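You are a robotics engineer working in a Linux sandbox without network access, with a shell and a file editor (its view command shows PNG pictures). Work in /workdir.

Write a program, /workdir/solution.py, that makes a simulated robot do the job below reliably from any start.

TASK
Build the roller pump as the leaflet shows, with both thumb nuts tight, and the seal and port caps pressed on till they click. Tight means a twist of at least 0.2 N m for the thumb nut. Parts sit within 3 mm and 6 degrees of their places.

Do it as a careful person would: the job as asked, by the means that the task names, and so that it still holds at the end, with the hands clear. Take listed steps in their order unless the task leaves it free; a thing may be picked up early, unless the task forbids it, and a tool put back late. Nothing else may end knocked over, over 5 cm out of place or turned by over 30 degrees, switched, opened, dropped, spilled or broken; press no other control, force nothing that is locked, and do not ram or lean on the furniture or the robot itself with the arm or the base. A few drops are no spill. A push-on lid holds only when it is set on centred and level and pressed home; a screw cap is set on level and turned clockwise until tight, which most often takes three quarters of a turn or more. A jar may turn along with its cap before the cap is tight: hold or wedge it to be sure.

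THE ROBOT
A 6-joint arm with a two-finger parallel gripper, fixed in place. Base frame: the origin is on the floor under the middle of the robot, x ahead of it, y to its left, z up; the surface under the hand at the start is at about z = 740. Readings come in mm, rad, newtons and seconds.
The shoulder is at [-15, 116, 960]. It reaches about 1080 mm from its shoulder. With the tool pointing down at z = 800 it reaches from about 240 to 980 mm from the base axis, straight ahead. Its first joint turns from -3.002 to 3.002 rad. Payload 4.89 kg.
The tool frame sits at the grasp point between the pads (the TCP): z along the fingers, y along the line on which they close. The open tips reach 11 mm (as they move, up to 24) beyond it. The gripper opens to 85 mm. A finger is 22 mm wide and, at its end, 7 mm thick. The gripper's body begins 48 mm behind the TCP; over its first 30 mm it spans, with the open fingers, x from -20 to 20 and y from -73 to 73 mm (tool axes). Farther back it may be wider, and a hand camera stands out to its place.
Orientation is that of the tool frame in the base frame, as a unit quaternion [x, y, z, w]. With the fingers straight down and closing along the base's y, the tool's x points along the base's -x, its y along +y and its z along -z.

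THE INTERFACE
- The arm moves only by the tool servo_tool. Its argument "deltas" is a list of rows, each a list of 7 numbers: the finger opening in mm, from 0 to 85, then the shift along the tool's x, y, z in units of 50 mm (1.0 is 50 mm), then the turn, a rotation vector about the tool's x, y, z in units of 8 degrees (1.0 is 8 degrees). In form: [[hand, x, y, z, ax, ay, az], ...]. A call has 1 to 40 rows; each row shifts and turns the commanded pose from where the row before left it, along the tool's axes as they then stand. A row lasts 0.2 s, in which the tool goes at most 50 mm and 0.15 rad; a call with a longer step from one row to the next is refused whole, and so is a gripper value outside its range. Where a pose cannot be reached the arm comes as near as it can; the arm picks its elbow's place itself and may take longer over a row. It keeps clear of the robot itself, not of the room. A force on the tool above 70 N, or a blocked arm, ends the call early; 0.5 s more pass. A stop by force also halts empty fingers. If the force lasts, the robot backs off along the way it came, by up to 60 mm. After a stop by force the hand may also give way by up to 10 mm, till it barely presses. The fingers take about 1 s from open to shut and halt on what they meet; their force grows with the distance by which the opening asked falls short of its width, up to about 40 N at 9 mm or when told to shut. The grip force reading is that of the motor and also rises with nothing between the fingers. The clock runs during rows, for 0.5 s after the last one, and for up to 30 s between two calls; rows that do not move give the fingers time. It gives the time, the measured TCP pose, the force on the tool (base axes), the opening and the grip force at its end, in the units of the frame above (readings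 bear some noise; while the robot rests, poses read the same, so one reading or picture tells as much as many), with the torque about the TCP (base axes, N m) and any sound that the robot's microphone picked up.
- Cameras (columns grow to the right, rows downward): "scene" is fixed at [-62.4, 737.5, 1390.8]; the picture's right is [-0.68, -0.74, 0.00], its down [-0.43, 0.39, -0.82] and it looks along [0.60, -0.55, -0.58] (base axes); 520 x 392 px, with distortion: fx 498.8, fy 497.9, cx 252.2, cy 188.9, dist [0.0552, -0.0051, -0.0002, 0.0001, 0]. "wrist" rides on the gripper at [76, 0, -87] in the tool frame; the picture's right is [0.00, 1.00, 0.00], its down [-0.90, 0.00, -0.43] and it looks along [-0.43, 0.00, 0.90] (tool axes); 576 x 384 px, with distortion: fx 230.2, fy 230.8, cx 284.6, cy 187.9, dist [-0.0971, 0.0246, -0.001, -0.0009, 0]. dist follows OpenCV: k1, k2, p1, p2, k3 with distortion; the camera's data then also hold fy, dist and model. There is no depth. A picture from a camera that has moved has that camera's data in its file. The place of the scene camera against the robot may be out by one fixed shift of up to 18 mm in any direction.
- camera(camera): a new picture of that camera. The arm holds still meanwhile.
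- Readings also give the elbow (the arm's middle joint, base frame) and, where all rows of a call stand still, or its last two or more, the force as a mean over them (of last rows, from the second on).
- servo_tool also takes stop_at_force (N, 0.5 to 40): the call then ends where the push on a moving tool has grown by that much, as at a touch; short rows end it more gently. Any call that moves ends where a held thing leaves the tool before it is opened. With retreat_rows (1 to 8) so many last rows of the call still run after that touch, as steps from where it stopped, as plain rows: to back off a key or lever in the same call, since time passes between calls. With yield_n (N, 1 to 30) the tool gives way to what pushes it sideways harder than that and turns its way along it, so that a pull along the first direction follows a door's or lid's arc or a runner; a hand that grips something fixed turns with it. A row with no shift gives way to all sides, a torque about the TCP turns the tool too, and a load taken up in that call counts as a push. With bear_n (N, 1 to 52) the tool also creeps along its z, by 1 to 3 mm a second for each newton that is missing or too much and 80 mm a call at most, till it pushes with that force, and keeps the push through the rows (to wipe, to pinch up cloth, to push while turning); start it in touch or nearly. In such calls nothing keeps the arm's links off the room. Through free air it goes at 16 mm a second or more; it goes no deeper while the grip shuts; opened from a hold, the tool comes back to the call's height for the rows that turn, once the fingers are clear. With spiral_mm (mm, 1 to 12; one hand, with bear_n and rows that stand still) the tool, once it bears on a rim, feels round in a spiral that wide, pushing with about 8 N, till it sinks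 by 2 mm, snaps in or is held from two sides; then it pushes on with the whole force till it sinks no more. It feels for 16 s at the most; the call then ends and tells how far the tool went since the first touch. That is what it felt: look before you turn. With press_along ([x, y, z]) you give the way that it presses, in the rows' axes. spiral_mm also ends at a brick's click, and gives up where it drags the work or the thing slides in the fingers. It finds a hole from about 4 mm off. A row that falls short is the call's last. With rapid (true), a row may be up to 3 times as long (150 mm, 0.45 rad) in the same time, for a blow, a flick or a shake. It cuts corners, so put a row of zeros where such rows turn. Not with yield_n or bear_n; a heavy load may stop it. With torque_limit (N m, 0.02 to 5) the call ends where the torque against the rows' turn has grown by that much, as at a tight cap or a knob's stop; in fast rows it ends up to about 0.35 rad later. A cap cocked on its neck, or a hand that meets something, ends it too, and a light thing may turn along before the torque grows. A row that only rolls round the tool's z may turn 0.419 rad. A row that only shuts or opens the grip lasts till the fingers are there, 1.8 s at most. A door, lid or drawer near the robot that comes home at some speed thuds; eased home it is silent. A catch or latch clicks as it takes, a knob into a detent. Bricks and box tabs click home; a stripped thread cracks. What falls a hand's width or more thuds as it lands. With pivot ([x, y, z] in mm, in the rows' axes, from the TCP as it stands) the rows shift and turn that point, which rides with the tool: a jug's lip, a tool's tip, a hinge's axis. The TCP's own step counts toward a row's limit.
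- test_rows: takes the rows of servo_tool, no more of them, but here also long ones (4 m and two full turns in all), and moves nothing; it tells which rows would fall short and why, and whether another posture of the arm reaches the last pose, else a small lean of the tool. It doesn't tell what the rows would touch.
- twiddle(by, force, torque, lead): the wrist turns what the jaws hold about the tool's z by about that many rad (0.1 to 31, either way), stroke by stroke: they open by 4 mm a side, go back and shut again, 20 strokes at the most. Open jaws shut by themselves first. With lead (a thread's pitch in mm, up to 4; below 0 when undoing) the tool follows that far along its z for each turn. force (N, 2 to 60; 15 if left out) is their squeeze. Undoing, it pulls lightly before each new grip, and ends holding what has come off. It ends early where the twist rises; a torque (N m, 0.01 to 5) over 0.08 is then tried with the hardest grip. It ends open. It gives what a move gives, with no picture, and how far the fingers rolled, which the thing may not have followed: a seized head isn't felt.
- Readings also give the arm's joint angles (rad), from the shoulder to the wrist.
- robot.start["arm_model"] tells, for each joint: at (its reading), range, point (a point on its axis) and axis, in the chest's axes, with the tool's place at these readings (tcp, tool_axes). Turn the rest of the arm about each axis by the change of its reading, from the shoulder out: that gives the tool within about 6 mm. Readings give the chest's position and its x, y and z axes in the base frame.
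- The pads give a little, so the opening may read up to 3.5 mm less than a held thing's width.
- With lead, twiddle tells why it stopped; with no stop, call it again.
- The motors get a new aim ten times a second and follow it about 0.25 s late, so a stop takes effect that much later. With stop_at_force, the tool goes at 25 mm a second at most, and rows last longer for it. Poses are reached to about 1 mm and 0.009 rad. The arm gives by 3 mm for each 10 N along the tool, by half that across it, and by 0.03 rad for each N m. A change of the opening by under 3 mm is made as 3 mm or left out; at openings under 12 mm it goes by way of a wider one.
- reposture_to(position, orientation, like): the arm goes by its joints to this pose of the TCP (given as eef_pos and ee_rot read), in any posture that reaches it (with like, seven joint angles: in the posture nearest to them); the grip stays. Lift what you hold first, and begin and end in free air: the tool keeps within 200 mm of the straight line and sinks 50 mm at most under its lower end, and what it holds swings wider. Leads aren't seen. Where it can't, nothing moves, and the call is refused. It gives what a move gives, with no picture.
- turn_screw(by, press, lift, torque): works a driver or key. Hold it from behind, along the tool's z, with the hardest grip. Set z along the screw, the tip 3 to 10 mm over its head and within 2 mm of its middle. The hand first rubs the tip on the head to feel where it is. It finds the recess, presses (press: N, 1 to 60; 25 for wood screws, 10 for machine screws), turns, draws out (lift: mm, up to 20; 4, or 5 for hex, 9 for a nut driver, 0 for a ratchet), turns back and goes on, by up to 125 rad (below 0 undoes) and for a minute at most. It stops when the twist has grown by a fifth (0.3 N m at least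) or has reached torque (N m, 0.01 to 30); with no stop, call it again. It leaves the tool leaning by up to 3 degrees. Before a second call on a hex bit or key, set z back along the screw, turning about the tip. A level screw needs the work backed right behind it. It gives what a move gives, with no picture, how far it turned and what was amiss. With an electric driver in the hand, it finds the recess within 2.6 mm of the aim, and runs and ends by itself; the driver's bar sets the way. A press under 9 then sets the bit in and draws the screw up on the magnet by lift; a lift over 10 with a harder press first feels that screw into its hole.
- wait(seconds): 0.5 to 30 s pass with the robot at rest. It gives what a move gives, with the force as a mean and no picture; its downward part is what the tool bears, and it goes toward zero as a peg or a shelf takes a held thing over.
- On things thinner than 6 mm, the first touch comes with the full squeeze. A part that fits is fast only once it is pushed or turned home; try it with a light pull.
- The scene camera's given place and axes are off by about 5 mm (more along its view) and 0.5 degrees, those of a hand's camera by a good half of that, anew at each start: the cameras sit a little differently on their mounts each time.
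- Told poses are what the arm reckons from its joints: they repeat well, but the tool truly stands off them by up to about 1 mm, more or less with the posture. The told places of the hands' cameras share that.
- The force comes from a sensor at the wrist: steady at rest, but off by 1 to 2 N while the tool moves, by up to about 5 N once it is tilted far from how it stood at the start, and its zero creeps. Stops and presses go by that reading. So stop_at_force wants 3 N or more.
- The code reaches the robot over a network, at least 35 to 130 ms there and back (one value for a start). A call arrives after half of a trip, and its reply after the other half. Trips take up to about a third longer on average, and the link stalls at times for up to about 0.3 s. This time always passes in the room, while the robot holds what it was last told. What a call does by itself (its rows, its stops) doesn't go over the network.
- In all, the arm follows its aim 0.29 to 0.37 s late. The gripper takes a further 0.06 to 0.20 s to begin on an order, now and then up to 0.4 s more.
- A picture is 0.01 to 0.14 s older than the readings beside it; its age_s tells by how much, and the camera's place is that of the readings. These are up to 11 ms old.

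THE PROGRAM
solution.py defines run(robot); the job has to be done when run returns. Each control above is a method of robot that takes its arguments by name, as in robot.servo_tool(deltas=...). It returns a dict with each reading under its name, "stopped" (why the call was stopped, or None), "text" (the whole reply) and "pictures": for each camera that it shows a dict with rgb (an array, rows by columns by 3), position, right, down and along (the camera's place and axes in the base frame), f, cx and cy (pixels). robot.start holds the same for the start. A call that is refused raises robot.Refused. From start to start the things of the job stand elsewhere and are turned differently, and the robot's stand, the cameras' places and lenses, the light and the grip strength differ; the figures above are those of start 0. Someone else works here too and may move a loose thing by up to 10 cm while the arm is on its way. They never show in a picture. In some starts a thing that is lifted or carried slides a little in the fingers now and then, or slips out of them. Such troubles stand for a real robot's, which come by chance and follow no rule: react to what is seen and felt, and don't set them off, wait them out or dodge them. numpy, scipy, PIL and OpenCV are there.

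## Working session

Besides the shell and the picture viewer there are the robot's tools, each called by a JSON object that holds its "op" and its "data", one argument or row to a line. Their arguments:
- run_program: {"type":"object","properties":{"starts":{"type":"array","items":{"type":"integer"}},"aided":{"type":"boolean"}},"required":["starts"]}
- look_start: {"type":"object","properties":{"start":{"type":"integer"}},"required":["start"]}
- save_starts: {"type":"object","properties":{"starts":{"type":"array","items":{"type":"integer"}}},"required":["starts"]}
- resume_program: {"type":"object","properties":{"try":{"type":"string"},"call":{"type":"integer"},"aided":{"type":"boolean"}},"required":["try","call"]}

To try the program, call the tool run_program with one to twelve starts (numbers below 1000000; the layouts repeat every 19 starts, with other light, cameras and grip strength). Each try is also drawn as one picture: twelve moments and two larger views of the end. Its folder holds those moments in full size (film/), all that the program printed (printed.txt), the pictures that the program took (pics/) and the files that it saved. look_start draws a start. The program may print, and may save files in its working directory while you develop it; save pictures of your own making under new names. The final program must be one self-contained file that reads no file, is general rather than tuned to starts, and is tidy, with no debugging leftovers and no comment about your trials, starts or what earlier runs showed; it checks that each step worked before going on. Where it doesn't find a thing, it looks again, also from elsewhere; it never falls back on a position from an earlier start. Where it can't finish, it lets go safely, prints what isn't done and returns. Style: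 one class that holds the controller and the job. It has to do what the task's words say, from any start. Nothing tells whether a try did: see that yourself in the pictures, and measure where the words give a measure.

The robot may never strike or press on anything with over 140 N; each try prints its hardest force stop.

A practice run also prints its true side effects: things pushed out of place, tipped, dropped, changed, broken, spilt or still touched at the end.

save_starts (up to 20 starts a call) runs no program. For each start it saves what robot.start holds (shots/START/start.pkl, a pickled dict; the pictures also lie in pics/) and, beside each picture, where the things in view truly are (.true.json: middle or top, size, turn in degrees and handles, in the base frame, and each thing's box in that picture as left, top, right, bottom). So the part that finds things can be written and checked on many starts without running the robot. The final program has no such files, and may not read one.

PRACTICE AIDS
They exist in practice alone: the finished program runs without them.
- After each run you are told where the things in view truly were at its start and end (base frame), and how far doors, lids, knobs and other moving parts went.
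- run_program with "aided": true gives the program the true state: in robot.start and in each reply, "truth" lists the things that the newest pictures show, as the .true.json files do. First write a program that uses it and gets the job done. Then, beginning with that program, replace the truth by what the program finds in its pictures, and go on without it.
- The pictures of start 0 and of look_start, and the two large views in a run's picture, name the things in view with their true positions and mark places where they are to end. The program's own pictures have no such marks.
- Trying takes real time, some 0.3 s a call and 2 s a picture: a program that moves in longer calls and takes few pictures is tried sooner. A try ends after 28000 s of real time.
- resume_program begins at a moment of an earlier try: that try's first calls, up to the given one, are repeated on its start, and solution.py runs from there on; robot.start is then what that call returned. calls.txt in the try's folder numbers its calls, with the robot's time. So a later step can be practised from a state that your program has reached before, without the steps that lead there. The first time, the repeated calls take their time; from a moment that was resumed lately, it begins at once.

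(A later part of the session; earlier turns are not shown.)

```bash
cd /workdir && cat src/b_vision.py
```

```text
# ---------------------------------------------------------------- pictures

SURE, LIKELY, FAINT = 0.62, 0.41, 0.27  # shares of a thing's edges that show in the pictures
VIVID = 2  # tints bear less grain than brightness, so their edges count for so much more
TINTS = {  # ranges of log(red / green), log(green / blue) and log(green), each against the table's
    "blue": ((-1, -0.03), (-1, -0.1), (-2, 1)), "white": ((-0.2, 0.25), (-0.25, 0.2), (0.15, 2)),
    "grey": ((-0.25, 0.25), (-0.3, 0.22), (-2, 2)), "dark": ((-0.2, 0.2), (-0.2, 0.2), (-4, 0.2)),
    "red": ((0.45, 2), (-0.3, 0.4), (-3, 1)), "green": ((-2, -0.12), (-0.1, 1), (-2, 1)),
    "bronze": ((0.14, 0.8), (0.12, 0.8), (-2, 1)), "brass": ((-0.05, 0.45), (0.1, 1.2), (-2, 2)),
    "yellow": ((-0.05, 0.4), (0.4, 2.5), (-0.6, 2))}


def make_view(picture, tool, opening, mount):
    """A wrist picture with the camera's pose, corrected by the pose of its mount."""
    left, _, right = np.linalg.svd(np.array([picture[axis] for axis in ("right", "down", "along")]).T)
    told = shifted(*picture["position"])
    told[:3, :3] = left @ right
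    rgb = cv2.GaussianBlur(np.asarray(picture["rgb"], np.float32), (0, 0), 0.6)
    grey = rgb.mean(2, keepdims=True)
    return Record(told=told, pose=told @ mount, image=rgb, vivid=grey + VIVID * (rgb - grey),
                  size=np.array(rgb.shape[1::-1]), focus=np.array([picture["f"], picture["fy"]]),
                  centre=np.array([picture["cx"], picture["cy"]]), dist=picture["dist"],
                  hand=Record(kind=hand_kind(round(opening)), pose=tool), free=None)


def project(view, points):
    """Pixels of the points; those out of the lens's field land far outside the picture."""
    local = carry(inverse(view.pose), points)
    x, y = (local[..., i] / np.maximum(local[..., 2], 1e-3) for i in (0, 1))
    k1, k2, p1, p2, k3 = view.dist
    r2 = x * x + y * y
    bulge = np.where(r2 < 4, 1 + r2 * (k1 + r2 * (k2 + r2 * k3)), 9)
    x, y = (x * bulge + 2 * p1 * x * y + p2 * (r2 + 2 * x * x),
            y * bulge + 2 * p2 * x * y + p1 * (r2 + 2 * y * y))
    return (np.stack([x, y], -1) * view.focus + view.centre).clip(-1e4, 1e4)


def sample(image, pixels):
    return cv2.remap(image, pixels.astype(np.float32), None, cv2.INTER_LINEAR)


def visible(view, points, things, own=None):
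    """Which points the view shows, hidden neither by the hand nor by the things."""
    pixels, eye = project(view, points), view.pose[:3, 3]
    seen = ((pixels > 4) & (pixels < view.size - 5)).all(1)
    for thing in [view.hand, *things]:
        back = inverse(thing.pose)
        if seen.any() and (thing is view.hand or
                           length(thing.pose[:3, 3] - points[seen]).min() < thing.kind.reach + 120):
            seen[seen] = ~solid_between(thing.kind.solids, carry(back, points[seen]), carry(back, eye),
                                        -1.0 if thing is own else 0.5 if thing is view.hand else -0.6)
    return seen


def free_pixels(view):
    """A picture that is 1 where the hand doesn't hide the scene."""
    if view.free is None:
        view.free = np.zeros(view.size[::-1], np.float32)
        view.free[3:-3, 3:-3] = 1
        for solid in view.hand.kind.solids:
            corners = project(view, carry(view.hand.pose, skin([solid], 20)))
            hull = cv2.convexHull(corners[(np.abs(corners) < 1200).all(1)].astype(np.int32))
            cv2.fillConvexPoly(view.free, hull, 0)
        view.free = cv2.erode(view.free, np.ones((7, 7)))
    return view.free


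def outline(thing, eye):
    """Points and directions of the thing's edges, with the flanks of its rods as the eye sees them.

    The flanks of a lying steel rod mirror the table; what shows is the band that mirrors the room."""
    local, up = carry(inverse(thing.pose), eye), thing.pose[2, :3]
    edges = [thing.kind.edges if local[2] > 0 or thing.kind.underside is None else thing.kind.underside]
    for x, y, z, radius, _, half, is_round in thing.kind.solids:
        sight = complex(local[0] - x, local[1] - y)
        steel = radius <= 6 and thing.kind is not BODY
        if is_round and (steel or not thing.kind.fold) and half > 3 and abs(sight) > 2 * radius:
            middle, spread = np.angle(sight), np.arccos(radius / abs(sight))
            if steel and abs(up[2]) < 0.6:
                middle, spread = np.angle(sight / abs(sight) + complex(*up[:2]) / length(up[:2])), 0.75
            for angle in (middle - spread, middle + spread):
                at = x + radius * np.cos(angle), y + radius * np.sin(angle)
                edges.append(line((*at, z - half + 1), (*at, z + half - 1)))
    edges = np.vstack(edges)
    return carry(thing.pose, edges[:, :3]), edges[:, 3:] @ thing.pose[:3, :3].T


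def match_edges(view, thing, others, reach):
    """Looks across each visible edge of the thing, as far as reach pixels, for an edge in the picture.

    Gives the points, the pixels by which each is off, the edge's strength from 0 to 1, how the
    pixel moves with the point, and how much of the edge each point stands for."""
    points, directions = outline(thing, view.pose[:3, 3])
    seen = visible(view, points, [thing, *others], thing)
    if not seen.any():
        return np.zeros((0, 9))
    points, pixels = points[seen], project(view, points[seen])
    along = project(view, points + 0.1 * directions[seen]) - pixels
    scale = length(along) * 10
    along /= length(along)[:, None] + 1e-9
    across = along[:, ::-1] * [1, -1]
    steps = np.arange(-reach - 1, reach + 1.01, 0.25)
    track = pixels[:, None] + steps[:, None] * across[:, None]
    before, profile, after = (sample(view.vivid, track + k * along[:, None]) for k in (-0.8, 0, 0.8))
    profile = (before + profile + after) / 3
    slope = length(profile[:, 4:] - profile[:, :-4])
    askew = length(after - before)[:, 2:-2] / 1.6
    steps = steps[2:-2]
    peaks = slope * (slope >= np.roll(slope, 1, 1)) * (slope >= np.roll(slope, -1, 1)) * (askew < 0.7 * slope)
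    peaks[:, :2] = peaks[:, -2:] = 0
    best = (np.sqrt(peaks) * np.exp(-0.5 * (steps / reach) ** 2)).argmax(1).clip(2, len(steps) - 3)
    rows = np.arange(len(points))
    low, top, high = (slope[rows, best + k] for k in (-2, 0, 2))
    off = steps[best] + 0.5 * np.clip(0.5 * (low - high) / np.minimum(low - 2 * top + high, -1e-6), -1, 1)
    pull = np.stack([((project(view, points + 0.1 * axis) - pixels) * across).sum(1) * 10
                     for axis in np.eye(3)], 1)
    return np.c_[points, off, np.clip((peaks[rows, best] - 3) / 9, 0, 1), pull, scale]


def fit(views, thing, others, slack, frame=None, reaches=(4, 2.5, 1.5), mount_slack=None):
    """Moves the thing till its edges lie on those in the pictures; gives the share that then do.

    slack says how far it may be off: three shifts and three turns, in the frame (by default the
    thing's place with the base's axes). With mount_slack the camera's mount is fitted too."""
    frame = shifted(*thing.pose[:3, 3]) if frame is None else frame
    slack = np.r_[slack, [0] * 6 if mount_slack is None else mount_slack] + 1e-6
    moved = np.zeros(12)
    for reach in reaches:
        matches = [match_edges(view, thing, others, reach) for view in views]
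        levers = []
        for view, match in zip(views, matches):
            for pose, sign in ((frame, 1), (view.pose, -1)):
                pull = sign * match[:, 5:8] @ pose[:3, :3]
                levers.append(np.hstack([pull, np.cross(carry(inverse(pose), match[:, :3]), pull)]))
        levers = np.hstack([np.vstack(levers[::2]), np.vstack(levers[1::2])])
        matches = np.vstack(matches)
        off, strength = matches[:, 3], matches[:, 4]
        if len(off) < 8:
            return 0.0
        step = np.zeros(12)
        for _ in range(6):
            weight = strength / (1 + ((off - levers @ step) / (0.3 * reach)) ** 2)
            step = np.linalg.solve(levers.T @ (weight[:, None] * levers) + np.diag(slack ** -2.0),
                                   levers.T @ (weight * off) - moved / slack ** 2)
        moved += step
        thing.pose = frame @ shifted(*step[:3]) @ turned(*step[3:6]) @ inverse(frame) @ thing.pose
        if mount_slack is not None:
            for view in views:
                view.pose = view.pose @ shifted(*step[6:9]) @ turned(*step[9:])
    hits = strength * (np.abs(off - levers @ step) < 1.0)
    normals = matches[:, 5:7] / (length(matches[:, 5:7]) + 1e-9)[:, None] * np.sqrt(matches[:, 8:])
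    shown, expected = normals.T @ (hits[:, None] * normals), normals.T @ normals + np.eye(2)
    return np.sqrt(max(np.linalg.det(shown), 0) / np.linalg.det(expected))


def colours(views, points, things, own=None):
    """The colours that the views show at the points."""
    found = [np.zeros((0, 3))]
    for view in views:
        seen = visible(view, points, things, own)
        if seen.any():
            found.append(sample(view.image, project(view, points[seen])[None])[0])
    return np.vstack(found)


def has_colour(views, thing, others, table_colour, spots=None):
    """Whether the thing, or these spots of it, have its kind's tint against the table, glare aside."""
    spots = carry(thing.pose, thing.kind.spots if spots is None else spots)
    found = colours(views, spots, [thing, *others], thing)
    if (found.max(1) < 245).sum() > 0.15 * len(found):
        found = found[found.max(1) < 245]
    if len(found) < 5:
        return False
    red, green, blue = np.log((found + 4) / (table_colour + 4)).T
    tint = np.median([red - green, green - blue, green], axis=1)
    return all(low < value < high for value, (low, high) in zip(tint, TINTS[thing.kind.colour]))


def end_contrast(views, thing):
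    """How plainly the sheen along a lying rod stops at both its ends, unlike that of some longer edge."""
    radius, long = thing.kind.solids[0, 3], thing.kind.height
    axis = thing.pose[:3, 2]
    across = np.linspace(-0.7, 0.7, 7)[:, None] * np.cross(UP, axis) + 0.6 * UP
    points = thing.pose[:3, 3] + radius * across + np.array([-4, 3, long - 3, long + 4])[:, None, None] * axis
    contrasts = []
    for view in views:
        if visible(view, points.reshape(-1, 3), []).all():
            shades = sample(view.image, project(view, points)).mean(2)
            contrasts.append(np.abs(shades[[1, 2]] - shades[[0, 3]]).max(1))
    return np.mean(contrasts, 0).min() if contrasts else 35.0


def edge_field(views, low, shape, cell, z):
    """The direction of the edges on which the views agree in a level plane, as doubled angles."""
    total, weights = np.zeros(shape, np.complex64), np.zeros(shape, np.float32)
    for view in views:
        eye = view.pose[:3, 3]
        height = eye[2] - z
        centre = eye[:2] + 0.5 * height * view.pose[:2, 2]
        first, last = (np.clip((centre + k * 1.3 * height - low) / cell, 0, shape).astype(int) for k in (-1, 1))
        if (last - first < 8).any():
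            continue
        x, y = np.meshgrid(*(low[i] + cell * np.arange(first[i], last[i]) for i in (0, 1)), indexing="ij")
        pixels = project(view, np.stack([x, y, z + 0 * x], -1))
        flat = cv2.GaussianBlur(sample(view.vivid, pixels), (0, 0), 0.5)
        slope = (cv2.Sobel(flat, -1, 0, 1) + 1j * cv2.Sobel(flat, -1, 1, 0)) / 8
        direction = (slope ** 2).sum(2) / ((np.abs(slope) ** 2).sum(2) + 3.5 ** 2)
        weight = sample(free_pixels(view), pixels) * (
            1e4 / ((x - eye[0]) ** 2 + (y - eye[1]) ** 2 + height ** 2)) ** 3
        window = np.s_[first[0]:last[0], first[1]:last[1]]
        total[window] += weight * direction
        weights[window] += weight
    return total / (weights + 1e-6)


def scan(views, shape, rest, centre, half, floor):
    """Poses, the likeliest first, in which the kind may rest on a level face."""
    resting = rest_pose(shape, rest)
    level = {"lying": resting[2, 3] + 3, "inverted": shape.height}.get(rest, shape.face)
    points, directions = outline(Record(kind=shape, pose=resting), 1e4 * UP)
    near = (np.abs(points[:, 2] - level) < (4.5 if rest == "lying" else 1)) & (length(directions[:, :2]) > 0.6)
    points, directions = points[near, :2] @ [1, 1j], directions[near, :2] @ [1, 1j]
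    radius = np.abs(points).max()
    cell = 1.0 if radius < 25 else 1.5 if radius < 70 else 2.5
    margin = int(radius / cell) + 3
    low = centre - half - margin * cell
    size = tuple(2 * (np.asarray(half) / cell + margin).astype(int) + 1)
    field = edge_field(views, low, size, cell, floor + level)
    padded = [cv2.getOptimalDFTSize(n) for n in size]
    spectrum = cv2.dft(np.pad(np.dstack([field.real, field.imag]),
                              [(0, padded[0] - size[0]), (0, padded[1] - size[1]), (0, 0)]))
    fold = shape.fold if rest != "lying" else 1 if shape.fold else 2
    first, span = (-2.3, 1.5) if rest == "leaning" else (0.0, TURN / fold if fold else 0.0)
    yaws = first + np.linspace(0, span, int(span * radius / cell / 2) + 1, False)
    inner = np.s_[margin:size[0] - margin, margin:size[1] - margin]
    best, best_yaw = np.zeros(field[inner].shape), np.zeros(field[inner].shape)
    for yaw in yaws:
        at, doubled = points * np.exp(1j * yaw) / cell, -np.exp(2j * (np.angle(directions) + yaw))
        pattern = np.zeros((*padded, 2), np.float32)
        np.add.at(pattern, (np.rint(at.real).astype(int), np.rint(at.imag).astype(int)),
                  np.c_[doubled.real, doubled.imag] / len(at))
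        score = cv2.idft(cv2.mulSpectrums(spectrum, cv2.dft(pattern), 0, conjB=True),
                         flags=cv2.DFT_SCALE)[inner][..., 0]
        best_yaw[score > best] = yaw
        best = np.maximum(best, score)
    window = np.ones((2 * int(3 + radius / cell / 4) + 1,) * 2)
    rows, columns = np.nonzero((best > 0.25) & (best >= cv2.dilate(best, window)))
    order = np.argsort(-best[rows, columns])[:200]
    return [shifted(*(low + cell * np.array([i + margin, j + margin])), floor)
            @ turned(z=best_yaw[i, j]) @ resting for i, j in zip(rows[order], columns[order])]


def best_views(views, thing, others, count):
    """Of the views nearest to the thing, so many that show it well."""
    spots, middle = carry(thing.pose, thing.kind.spots), middle_of(thing)
    views = sorted(views, key=lambda view: length(view.pose[:3, 3] - middle))[:7]
    shown = [visible(view, spots, others).mean() for view in views]
    return [view for view, share in zip(views, shown) if share > max(0.1, 0.5 * max(shown))][:count]


def judge(views, thing, others, table_colour, slack=2.0):
    """Fits a resting thing to the views that show it best; gives how sure it is that it is there."""
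    loose = thing.rest == "askew" and len(views) > 1
    views = best_views(views, thing, others, 3 + loose)
    if len(views) < 1 + 2 * loose:
        return 0.0
    slacks = [slack, slack, slack * loose, 0.05 * slack * loose, 0.05 * slack * loose, 0.1]
    share = fit(views, thing, others, slacks, shifted(*middle_of(thing)),
                (2.5, 1.5, 1.5) if slack < 3 else (6, 4, 2.5, 1.5) if slack < 5 else (12, 9, 6, 4, 2.5, 1.5))
    if thing.kind in (ROLLER, DOWEL) and abs(thing.pose[2, 2]) < 0.6:
        share *= min(1.0, 0.4 + end_contrast(views, thing) / 100)
    return share * has_colour(views, thing, others, table_colour)


def floors(shape, things, table):
    """The level faces on which the kind may rest: the table, then the tops of the things."""
    yield None, table, None
    for thing in things:
        for height, *size in thing.kind.tops if thing.pose[2, 2] > 0.99 else ():
            yield thing, thing.pose[2, 3] + height, np.array(size) / 2
        if thing.kind is TRAY and shape is DOWEL:
            yield thing, thing.pose[2, 3] + TRAY_POCKET, np.array([100, 64])


def overlap(thing, others):
    """How deep the thing and the others would reach into each other."""
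    return -distance(others, carry(thing.pose, np.vstack([thing.kind.spots, thing.kind.solids[:, :3]]))).min()


def distinct(found):
    """The surest of the finds, without those that take up the same room."""
    best = []
    for thing in sorted(found, key=lambda thing: -thing.share):
        if thing.share > FAINT and overlap(thing, best) < 0.5:
            best.append(thing)
    return best


def detect(views, shape, wanted, known, region, table, table_colour):
    """What may be things of a kind in the region (its corners), clear of the known ones; the surest first.
    The search ends when as many as wanted are sure."""
    found = []
    for rest, (support, z, size) in product(shape.rests, list(floors(shape, known, table))):
        low, high = region
        if support is not None:
            extent = np.abs(support.pose[:2, :2]) @ size
            low, high = np.maximum(low, support.pose[:2, 3] - extent), np.minimum(high, support.pose[:2, 3] + extent)
        if (high <= low).any() or sum(thing.share > SURE for thing in found) >= wanted:
            continue
        in_pocket = support is not None and support.kind is TRAY and z < support.pose[2, 3] + TRAY.height - 1
        others = [thing for thing in known if not (in_pocket and thing is support)]
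        tries = wanted + 8
        for pose in scan(views, shape, rest, (low + high) / 2, (high - low) / 2, z):
            thing = Record(kind=shape, pose=pose, rest=rest, share=0.0)
            on_it = support is None or (np.abs(carry(inverse(support.pose), middle_of(thing))[:2]) < size).all()
            if tries and on_it and overlap(thing, others) < 1.5:
                tries -= 1
                thing.share = judge(views, thing, known, table_colour)
                found.append(thing)
    return distinct(found)


def is_supported(thing, others, table, play):
    """Whether the thing touches something without sinking into it, give or take the play."""
    points = points_of(thing)
    gaps = np.minimum(distance(others, points), points[:, 2] - table)
    return gaps.min() < play and np.percentile(gaps, 10) > -play and points[:, 2].min() > table - play


def detect_askew(views, shape, known, region, table, table_colour):
    """What may be things of a kind that lean on others or hang from them; the surest first."""
    low, high = region
    found = []
    for rest, level in product(shape.rests, range(3, 110, 10)):
        seeds = (Record(kind=shape, pose=pose) for pose in
                 scan(views, shape, rest, (low + high) / 2, (high - low) / 2, table + level))
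        seeds = (seed for seed in seeds if is_supported(seed, known, table, 4 + shape.reach / 4))
        for seed in islice(seeds, 3):
            pivot, heading = shifted(*middle_of(seed)), turned(z=yaw_of(seed.pose @ turned(y=-TURN / 4 * (rest == "lying"))))
            for tilt in ((0, 0), (0, 0.4), (0, -0.4), *(() if rest == "lying" else ((0.4, 0), (-0.4, 0)))):
                thing = Record(kind=shape, rest="askew",
                               pose=pivot @ heading @ turned(*tilt) @ inverse(pivot @ heading) @ seed.pose)
                thing.share = judge(views, thing, known, table_colour, slack=5)
                if thing.share > FAINT:
                    thing.share = judge(views, thing, known, table_colour, slack=3)
                    found += [thing] * bool(is_supported(thing, known, table, 3))
    return distinct(found)
```

```bash
cd /workdir && sed -n 1,370p src/c_robot.py
```

```text
# ---------------------------------------------------------------- the job

def step(shape, at, foot, entry, release, leeway, probe, force=15, clicks=False):
    """One part to put in, in the body's frame. foot: its height when home. entry: the height at which
    its foot first meets something. release: that at which it is let go, or up to leeway higher.
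    probe: where its top is felt and pressed (x, y, height, opening). force: the hardest press."""
    return Record(kind=shape, at=at, foot=foot, entry=entry, release=release, leeway=leeway,
                  probe=probe, force=force, clicks=clicks)


LEAFLET_STEPS = (
    *(step(DOWEL, at, 24, BODY_TOP, 30, 6.5, (*at, 74, 0), 62) for at in DOWELS),
    step(BUSHING, (0, 0), 24, BODY_TOP, 33, 3.5, (0, 0, BODY_TOP, 0), 62),
    step(WEAR_PLATE, (0, 0), 38, STUD_TOP, 38, 3, (0, 18, 42, 0)),
    step(CAM_RING, (0, 0), 42, STUD_TOP, 42, 3, (24, 19, 66, 0)),
    step(ROTOR, (0, 0), 26, 66, 26, 4, (0, 0, 110, 0)),
    *(step(ROLLER, pocket, 42, 66, 54, 6, None) for pocket in (0, 1, 4, 2, 3)),
    step(COVER, (0, 0), 66, 110, 66, 3, (27, 18, 78, 0)),
    *(step(WASHER, at, 78, STUD_TOP, 79, 4, (*at, 82, 12)) for at in STUDS),
    *(step(NUT, at, 82, STUD_TOP, 86, 7, (*at, 97, 0), 0) for at in STUDS),
    step(SEAL, (0, 0), 78.6, 110, 79, 4, (0, 0, 91.6, 16), 60, clicks=True),
    *(step(CAP, at, 45.2, PORT_TOP, 46, 5, (*at, 63.2, 0), 60, clicks=True) for at in PORTS))
THREAD_PITCH, NUT_TORQUE = 1.25, 0.35
ATTEMPTS = 8
NEAR_GRID = (-75, 75), (-130, 0, 130)  # spots of a search: how far ahead of its middle, and how far aside
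TABLE_GRID = (-185, -25, 135), range(450, -601, -175)
WIDE_GRID = (-230, -100, 50, 200, 330), range(620, -800, -170)


class PumpBuilder:
    """Drives the arm and does the job. A step that goes amiss raises RuntimeError and is tried anew."""

    def __init__(self, robot):
        self.robot = robot
        self.shoulder = np.add(robot.start["chest position"], robot.start["arm_model"]["point"][0])
        self.reading, self.tool = robot.start, pose_of(robot.start)
        self.aim, self.hand = self.tool.copy(), min(85.0, robot.start["opening"])
        self.mount = np.eye(4)
        self.table, self.table_colour = 740.0, None
        self.body = self.held = None
        self.fixed, self.loose, self.last_seen = [], [], {}
        self.misses, self.surveys, self.clicked = [], 0, False

    # ------------------------------------------------------------ moving

    def read(self, reply):
        self.reading, self.tool = reply, pose_of(reply)
        self.clicked |= bool(re.search("heard.*(snap|click)", reply["text"]))
        if self.held:
            self.held.thing.pose = self.tool @ self.held.offset
            if reply["opening"] < self.held.width - 4:
                thing, self.held = self.held.thing, None
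                self.aim = self.tool.copy()
                self.last_seen[thing.kind.name] = middle_of(thing)[:2]
                raise RuntimeError(f"the {thing.kind.name} slipped out of the fingers")

    def follow(self, poses, **options):
        """Sends the tool through the poses, one a row; tells whether it got to the last."""
        for first in range(0, len(poses), 40):
            part = poses[first:first + 40]
            steps = [inverse(before) @ after for before, after in zip([self.aim, *part], part)]
            rows = [[self.hand, *(each[:3, 3] / 50), *(rotation_of(each) / np.radians(8))] for each in steps]
            self.aim = part[-1]
            self.read(self.robot.servo_tool(deltas=np.array(rows).tolist(), **options))
            if self.reading["stopped"]:
                return False
        return True

    def route(self, corners, stride):
        """Rows through the corners, eased at each."""
        poses = []
        for start, goal in zip(corners, corners[1:]):
            samples = between(self.shoulder, start, goal, np.linspace(0, 1, 9))
            turn = 8 * max(length(rotation_of(inverse(a) @ b)) for a, b in zip(samples, samples[1:]))
            rows = max(length(goal[:3, 3] - start[:3, 3]) / stride, turn / 0.12)
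            if rows > 0.002:
                count = int(np.ceil(rows)) + 2
                pace = np.minimum(3, np.minimum(np.arange(count) + 1, count - np.arange(count)))
                poses += between(self.shoulder, start, goal, np.cumsum(pace) / pace.sum())
        return poses + [corners[-1]]

    def move(self, *corners, stride=15):
        """Moves through free air."""
        for _ in range(3):
            arrived = self.follow(self.route([self.aim, *corners], stride))
            miss = inverse(self.aim) @ self.tool
            if arrived and length(miss[:3, 3]) < 2.5 and length(rotation_of(miss)) < 0.018:
                self.aim = between(self.shoulder, self.aim, self.tool, [0.3])[0]
                return
            self.aim, corners = self.tool.copy(), corners[-1:]
            if not arrived:
                break
        raise RuntimeError(f"the arm didn't get there: {self.reading['stopped']}")

    def settle(self, goal, point):
        """Works the play out of the joints, till a point of the tool stands right over its goal."""
        for _ in range(4):
            twist = rotation_of(goal @ inverse(self.tool))
            twist *= 0.7 * (length(twist) > 0.008)
            miss = carry(goal, point) - carry(self.tool, point)
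            if length(miss[:2]) < 0.4 and not twist.any():
                break
            pivot = shifted(*carry(self.aim, point))
            self.follow([shifted(*miss[:2]) @ pivot @ turned(*twist) @ inverse(pivot) @ self.aim] * 2)

    def feel_along(self, way, force, stride=3.0):
        """Goes this way till the tool meets something; tells whether it did."""
        start, count = self.aim, int(length(way) / stride) + 1
        if self.follow([shifted(*way * (i + 1) / count) @ start for i in range(count)], stop_at_force=force):
            return False
        self.aim = shifted(*way * ((self.tool[:3, 3] - start[:3, 3]) @ way) / (way @ way)) @ start
        return True

    def rise(self, height):
        self.move(shifted(z=height) @ self.aim, stride=10)

    def set_hand(self, opening):
        self.hand = opening
        self.follow([self.aim])

    def tip_height(self):
        return self.tool[2, 3] - tip_reach(self.reading["opening"]) - self.table

    # ------------------------------------------------------------ keeping clear

    def gaps(self, poses, opening, things=None, load=None):
        """How far the hand and the arm stay from everything at these poses; None if out of reach."""
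        things = self.fixed + self.loose if things is None else things
        postures = [posture(self.shoulder, pose) for pose in poses]
        if not all(each.reachable for each in postures):
            return None
        points = hand_kind(round(opening)).points
        points = points if load is None else np.vstack([points, load])
        hand, links = np.vstack([carry(pose, points) for pose in poses]), np.vstack([p.links for p in postures])
        return np.r_[np.minimum(distance(things, hand), hand[:, 2] - self.table),
                     np.minimum(distance(things, links, 99), links[:, 2] - self.table) - 58]

    def has_room(self, poses, opening, least, things=None, load=None):
        gaps = self.gaps(poses, opening, things, load)
        return gaps is not None and gaps.min() > least

    def best_pose(self, choices, opening, least, back_off=0, things=None):
        """Of (pose, label) pairs the one with most room and little turning, or None if none has room."""
        best, roll = (np.inf, None), posture(self.shoulder, self.tool).roll
        for pose, label in choices:
            poses = [shifted(z=z) @ pose for z in (2, 17, 35)]
            poses += [pose @ shifted(z=-back_off * share) for share in (0.4, 1) if back_off]
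            if self.has_room(poses[:1], opening, least, things) and self.has_room(poses, opening, least, things):
                gaps, stance = self.gaps(poses, opening, things), posture(self.shoulder, pose)
                cost = ((9 - gaps).clip(0) ** 2).sum() + 30 * abs(stance.roll - roll) + 40 * abs(stance.roll)
                cost += 3 * max(0, stance.span - 760)
                best = min(best, (cost, (pose, label)), key=lambda entry: entry[0])
        return best[1]

    def travel(self, goal, opening=None):
        """Goes up, across and down to the goal, as low as is safe. Empty fingers take the opening."""
        load = carry(self.held.offset, skin(self.held.thing.kind.solids, 6)) if self.held else None
        width = self.held.width if self.held else max(self.hand, self.hand if opening is None else opening)
        lowest = carry(self.tool, np.vstack([[0, 0, 25], *([] if load is None else [load])]))[:, 2].min()
        floor = self.table + 100 + self.tool[2, 3] - lowest
        height = max(self.aim[2, 3], goal[2, 3], floor if apart(self.aim, goal) > 40 else 0)
        for extra, inward in sorted(product(range(0, 200, 15), (0, 60, 130)), key=sum):
            ends = [shifted(z=height + extra - pose[2, 3]) @ pose for pose in (self.aim, goal)]
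            drawn = [shifted(*inward * (self.shoulder - end[:3, 3])[:2] / length((self.shoulder - end[:3, 3])[:2]))
                     @ end for end in ends]
            corners = [ends[0], *(drawn if inward else []), ends[1]]
            if self.has_room(self.route(corners, 45)[2:-3] or corners, width, 9, load=load):
                if opening is not None and opening != self.hand:
                    self.move(corners[0], stride=30)
                    self.hand = opening
                self.move(*corners, goal, stride=30 if self.held else 45)
                return
        raise RuntimeError("no free way there")

    # ------------------------------------------------------------ looking

    def photo(self):
        picture = self.robot.camera(camera="wrist")["pictures"]["wrist"]
        return make_view(picture, self.tool, self.reading["opening"], self.mount)

    def look_at(self, spot, away=245, yaws=(0, 0.8, -0.8), leans=(0, 0.25, 0.5)):
        """A picture of the spot from the first pose that has room; a list, empty if none has."""
        sight = carry(turned(y=-0.26), UP)
        for lean, yaw in product(leans, yaws):
            pose = turned(z=yaw) @ turned(y=-lean) @ DOWN
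            pose = shifted(*(spot - carry(pose, CAMERA_AT + away * sight))) @ pose
            if self.has_room([pose], 0, 15) and posture(self.shoulder, pose).span < 795:
                self.travel(pose, 0)
                return [self.photo()]
        return []

    def find_large(self, views, shape, centre, half):
        """The best fitting fixture of a kind in the pictures, or None."""
        things = [Record(kind=shape, pose=pose, rest=shape.rests[0])
                  for pose in scan(views, shape, shape.rests[0], centre, half, self.table)[:6]]
        for thing in things:
            thing.share = fit(views, thing, [], [5, 5, 0, 0, 0, 0.05], reaches=(6, 4, 2.5, 2))
            thing.share *= has_colour(views, thing, [], self.table_colour)
        best = max(things, key=lambda thing: thing.share, default=None)
        return best if best and best.share > 0.3 else None

    def get_bearings(self):
        """Finds the pump body and the fixtures from high up, and calibrates the camera on the body."""
        views, centre, half = [], self.shoulder[:2] + [680, 100], np.array([400, 720])
        for radii, angles in (((480, 720), (0.75, 0.15, -0.45)), ((380, 620), (-0.75, -0.15, 0.45, 1.0))):
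            for row, radius in enumerate(radii):
                for angle in angles[::-1 if row else 1]:
                    place = self.shoulder[:2] + radius * np.array([np.cos(angle), np.sin(angle)])
                    self.hand = 0
                    self.move(shifted(*place, self.table + 310) @ DOWN, stride=45)
                    views.append(self.photo())
            self.table_colour = np.median(np.vstack([view.image[150:210, 150:420] for view in views]), (0, 1))
            self.body = self.find_large(views, BODY, centre, half)
            if self.body:
                break
        else:
            raise RuntimeError("the pump body is nowhere to be seen")
        behind = self.body.pose[:2, 3] + [210, 0], np.array([150, 450])
        self.fixed = [thing for thing in (self.body, self.find_large(views, LEAFLET, *behind)) if thing]
        self.calibrate(views)
        self.fixed += filter(None, (self.find_large(views, shape, centre, half) for shape in (TRAY, STAND)))

    def calibrate(self, far_views):
        """Fits the body and the camera's mount to pictures from all round, and feels the body's height."""
        views = []
        for along, yaw, away, lean in ((0, 0, 240, 0.35), (90, -0.8, 260, 0), (0, -1.6, 200, 0), (-60, -2.3, 200, 0),
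                                       (-110, 0, 200, 0), (110, 0, 200, 0), (-90, 0.8, 260, 0), (60, 2.3, 200, 0),
                                       (0, 1.6, 200, 0)):
            views += self.look_at(carry(self.body.pose, [along, 0, BODY_TOP]), away, (yaw,), (lean, 0.3))
        slack, mount_slack = [5, 5, 2, 0, 0, 0.05], [4, 4, 3, 0.01, 0.01, 0.01]
        if fit(views, self.body, [], slack, None, (8, 6, 4, 2.5, 1.5), mount_slack) < LIKELY:
            raise RuntimeError("the pump body doesn't show clearly")
        self.table = self.body.pose[2, 3]
        self.table += self.feel_top(0, 20, BODY_TOP, 0) - BODY_TOP
        self.rise(30)
        self.body.pose[2, 3], slack[2] = self.table, 0
        for view in far_views:
            view.pose = view.told @ inverse(views[0].told) @ views[0].pose
        fit(views + far_views, self.body, [], slack, None, (2.5, 2.5, 1.5), mount_slack)
        self.mount = inverse(views[0].told) @ views[0].pose
        around = carry(self.body.pose, [(x, y, 0) for x in range(-300, 300, 10) for y in range(-200, 100, 10)])
        self.table_colour = np.median(colours(views, around, self.fixed), 0)

    def look_closer(self, thing):
        """Judges a doubtful thing anew, by close pictures from two sides."""
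        views = [view for yaws in ((0.7, 0), (-0.7, 0)) for view in self.look_at(middle_of(thing), 190, yaws)]
        if views:
            thing.share = judge(views, thing, self.fixed + self.loose, self.table_colour)

    def still_there(self, thing, views, slack=2):
        """Fits a loose thing to new pictures; it is forgotten if they don't show it."""
        before = thing.pose
        if judge(views, thing, self.all_but(thing), self.table_colour, slack) > FAINT:
            return True
        thing.pose = before
        self.forget(thing)
        return False

    def survey(self, spots, least):
        """Looks at these spots of the table, each time from another side, and takes stock of the parts there."""
        leaflet = [thing for thing in self.fixed if thing.kind is LEAFLET]
        spots = [spot for spot in spots if distance(leaflet, np.array([[*spot, self.table]]))[0] > -30]
        yaws, self.surveys = np.roll([0, 0.6, -0.6], self.surveys), self.surveys + 1
        views = [view for spot in spots for view in self.look_at(np.r_[spot, self.table], yaws=yaws)]
        if not views:
            return
        region = np.min(spots, 0) - 110, np.max(spots, 0) + 130
        for thing in self.loose:
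            if length(middle_of(thing)[:2] - spots).min() < 125:
                self.still_there(thing, views)
        for shape in PARTS:
            known = self.fixed + self.loose
            wanted = shape.count - sum(thing.kind is shape for thing in known)
            found = detect(views, shape, wanted, known, region, self.table, self.table_colour) if wanted else []
            found = [thing for thing in found if sum(length(middle_of(thing) - miss) < 3 for miss in self.misses) < 2]
            for thing in found[:wanted + 3]:
                if thing.share < SURE and sum(other.share > SURE for other in found) < wanted:
                    self.look_closer(thing)
            found = sorted(found[:wanted + 3], key=lambda thing: -thing.share)[:wanted]
            self.loose += [thing for thing in found if thing.share > least]

    def survey_round(self, centre, ahead, aside, least=LIKELY):
        self.survey([centre + [x, y] for row, x in enumerate(ahead) for y in aside[::-1 if row % 2 else 1]], least)

    def take_stock(self):
        """Surveys the table. The plate rest's wide-set ribs lie under the washers, its close-set ones under the plate."""
        self.survey_round(self.body.pose[:2, 3], *TABLE_GRID)
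        for stand in (thing for thing in self.fixed if thing.kind is STAND):
            lead = sum(carry(inverse(stand.pose), middle_of(thing))[0] * (1 if thing.kind is WEAR_PLATE else -1)
                       for thing in self.loose
                       if thing.kind in (WEAR_PLATE, WASHER) and distance([stand], middle_of(thing)[None])[0] < 20)
            stand.pose = stand.pose @ turned(z=np.pi * (lead < 0))

    def all_but(self, thing):
        return [other for other in self.fixed + self.loose if other is not thing]

    def forget(self, thing):
        self.last_seen[thing.kind.name] = middle_of(thing)[:2]
        self.loose = [other for other in self.loose if other is not thing]

    def find(self, shape):
        """A loose part of the kind. It is looked for where it was last seen, then ever more widely."""
        centre = self.body.pose[:2, 3]
        searches = [(centre, *TABLE_GRID), (centre, *TABLE_GRID, FAINT), (centre, *WIDE_GRID, FAINT)]
        if shape.name in self.last_seen:
            searches.insert(0, (self.last_seen[shape.name], *NEAR_GRID))
        for search in [None, *searches]:
            if search:
                self.survey_round(*search)
            found = [thing for thing in self.loose if thing.kind is shape]
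            if found:
                return max(found, key=lambda thing: thing.share)
        raise LookupError(f"the {shape.name} is nowhere to be seen")

    # ------------------------------------------------------------ taking and putting down

    def headings(self, thing, count):
        """So many yaws all round, squared up with the thing or, if it is round, with its nearest neighbour."""
        if thing.kind.fold != 1:
            above = middle_of(thing)[None] + 5 * UP
            thing = min((other for other in self.fixed + self.loose if other.kind.tops),
                        key=lambda other: distance([other], above, 99)[0])
        return yaw_of(thing.pose) + np.linspace(0, TURN, count, False)

    def lying_grips(self, thing):
        """Grips with the hand leaning toward the thing's top, from which it can be stood up; then upright
        ones, by its sides and by its ends. Gives each batch with its width."""
        shape, (width, heights) = thing.kind, thing.kind.grip
        along = heights[0] + 4 if shape is ROTOR else max(16, shape.height / 2)
        middle, depth = shape.height / 2, min(shape.solids[0, 3] - 1.5, 11) * UP
        ends = [thing.pose]
        if shape.rests is ROLLS and shape is not ROTOR:
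            ends.append(thing.pose @ shifted(z=shape.height) @ turned(x=np.pi))

        def grips(spots, lean, offset, rolls=(0, np.pi), across=width, swings=(0,)):
            return across, [(tips_at(carry(pose, spot * UP) - depth, np.arctan2(*-pose[1::-1, 2]) + swing, lean, offset,
                                     across) @ turned(z=roll), pose)
                            for pose, spot, swing, roll in product(ends, spots, swings, rolls)]

        for lean, roll in ((0.87, 0), (0.78, 0), (0.7, np.pi)):
            yield grips([along], lean, 11, [roll])
        if shape is ROTOR:
            yield grips([54, 3], 0, 0)
            return
        for spots in ([middle], [middle / 2, 1.5 * middle], [-2, 2 * middle + 2]):
            yield grips(spots, 0, 0)
        for lean, offset in ((0, 0), (0, 5), (0, 9), (0.35, 9)):
            yield grips([middle], lean, offset, across=shape.height, swings=(TURN / 4, -TURN / 4))

    def standing_grips(self, thing):
        """Grips from straight above, then off the middle of the pads, then with the hand leaning."""
        shape, (width, heights) = thing.kind, thing.kind.grip
        offsets = ((5, -5), (7.5, -7.5)) if shape is ROLLER else ((0,), (4, -4))
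        ways = [(0, height, each) for each in offsets for height in heights]
        ways += [(side * lean, max(heights[0], (11 - offset) * np.sin(lean) + 0.6), (side * offset,))
                 for lean, offset in ((0.3, 5), (0.15, -7.5), (0.5, 5), (0.7, 5)) for side in (1, -1)]
        foot, yaws = thing.pose[:3, 3], self.headings(thing, 2 if shape.fold == 1 else 24)
        if thing.rest == "inverted":
            ways, foot = [(lean, 9.5, (0,)) for lean in (0.78, -0.78)], foot - shape.height * UP
        for lean, height, each in ways:
            yield width, [(tips_at(foot + height * UP, yaw, lean, offset, width), thing.pose)
                          for yaw in yaws for offset in each]

    def plan_grip(self, thing):
        """The handiest grip with room round it: the tool's pose, the width and the opening before; or None."""
        grips = self.lying_grips if thing.rest == "lying" else self.standing_grips
        for least in (2.2, 1.2):
            for (width, choices), spare in product(grips(thing), (16, 10, 7)):
```

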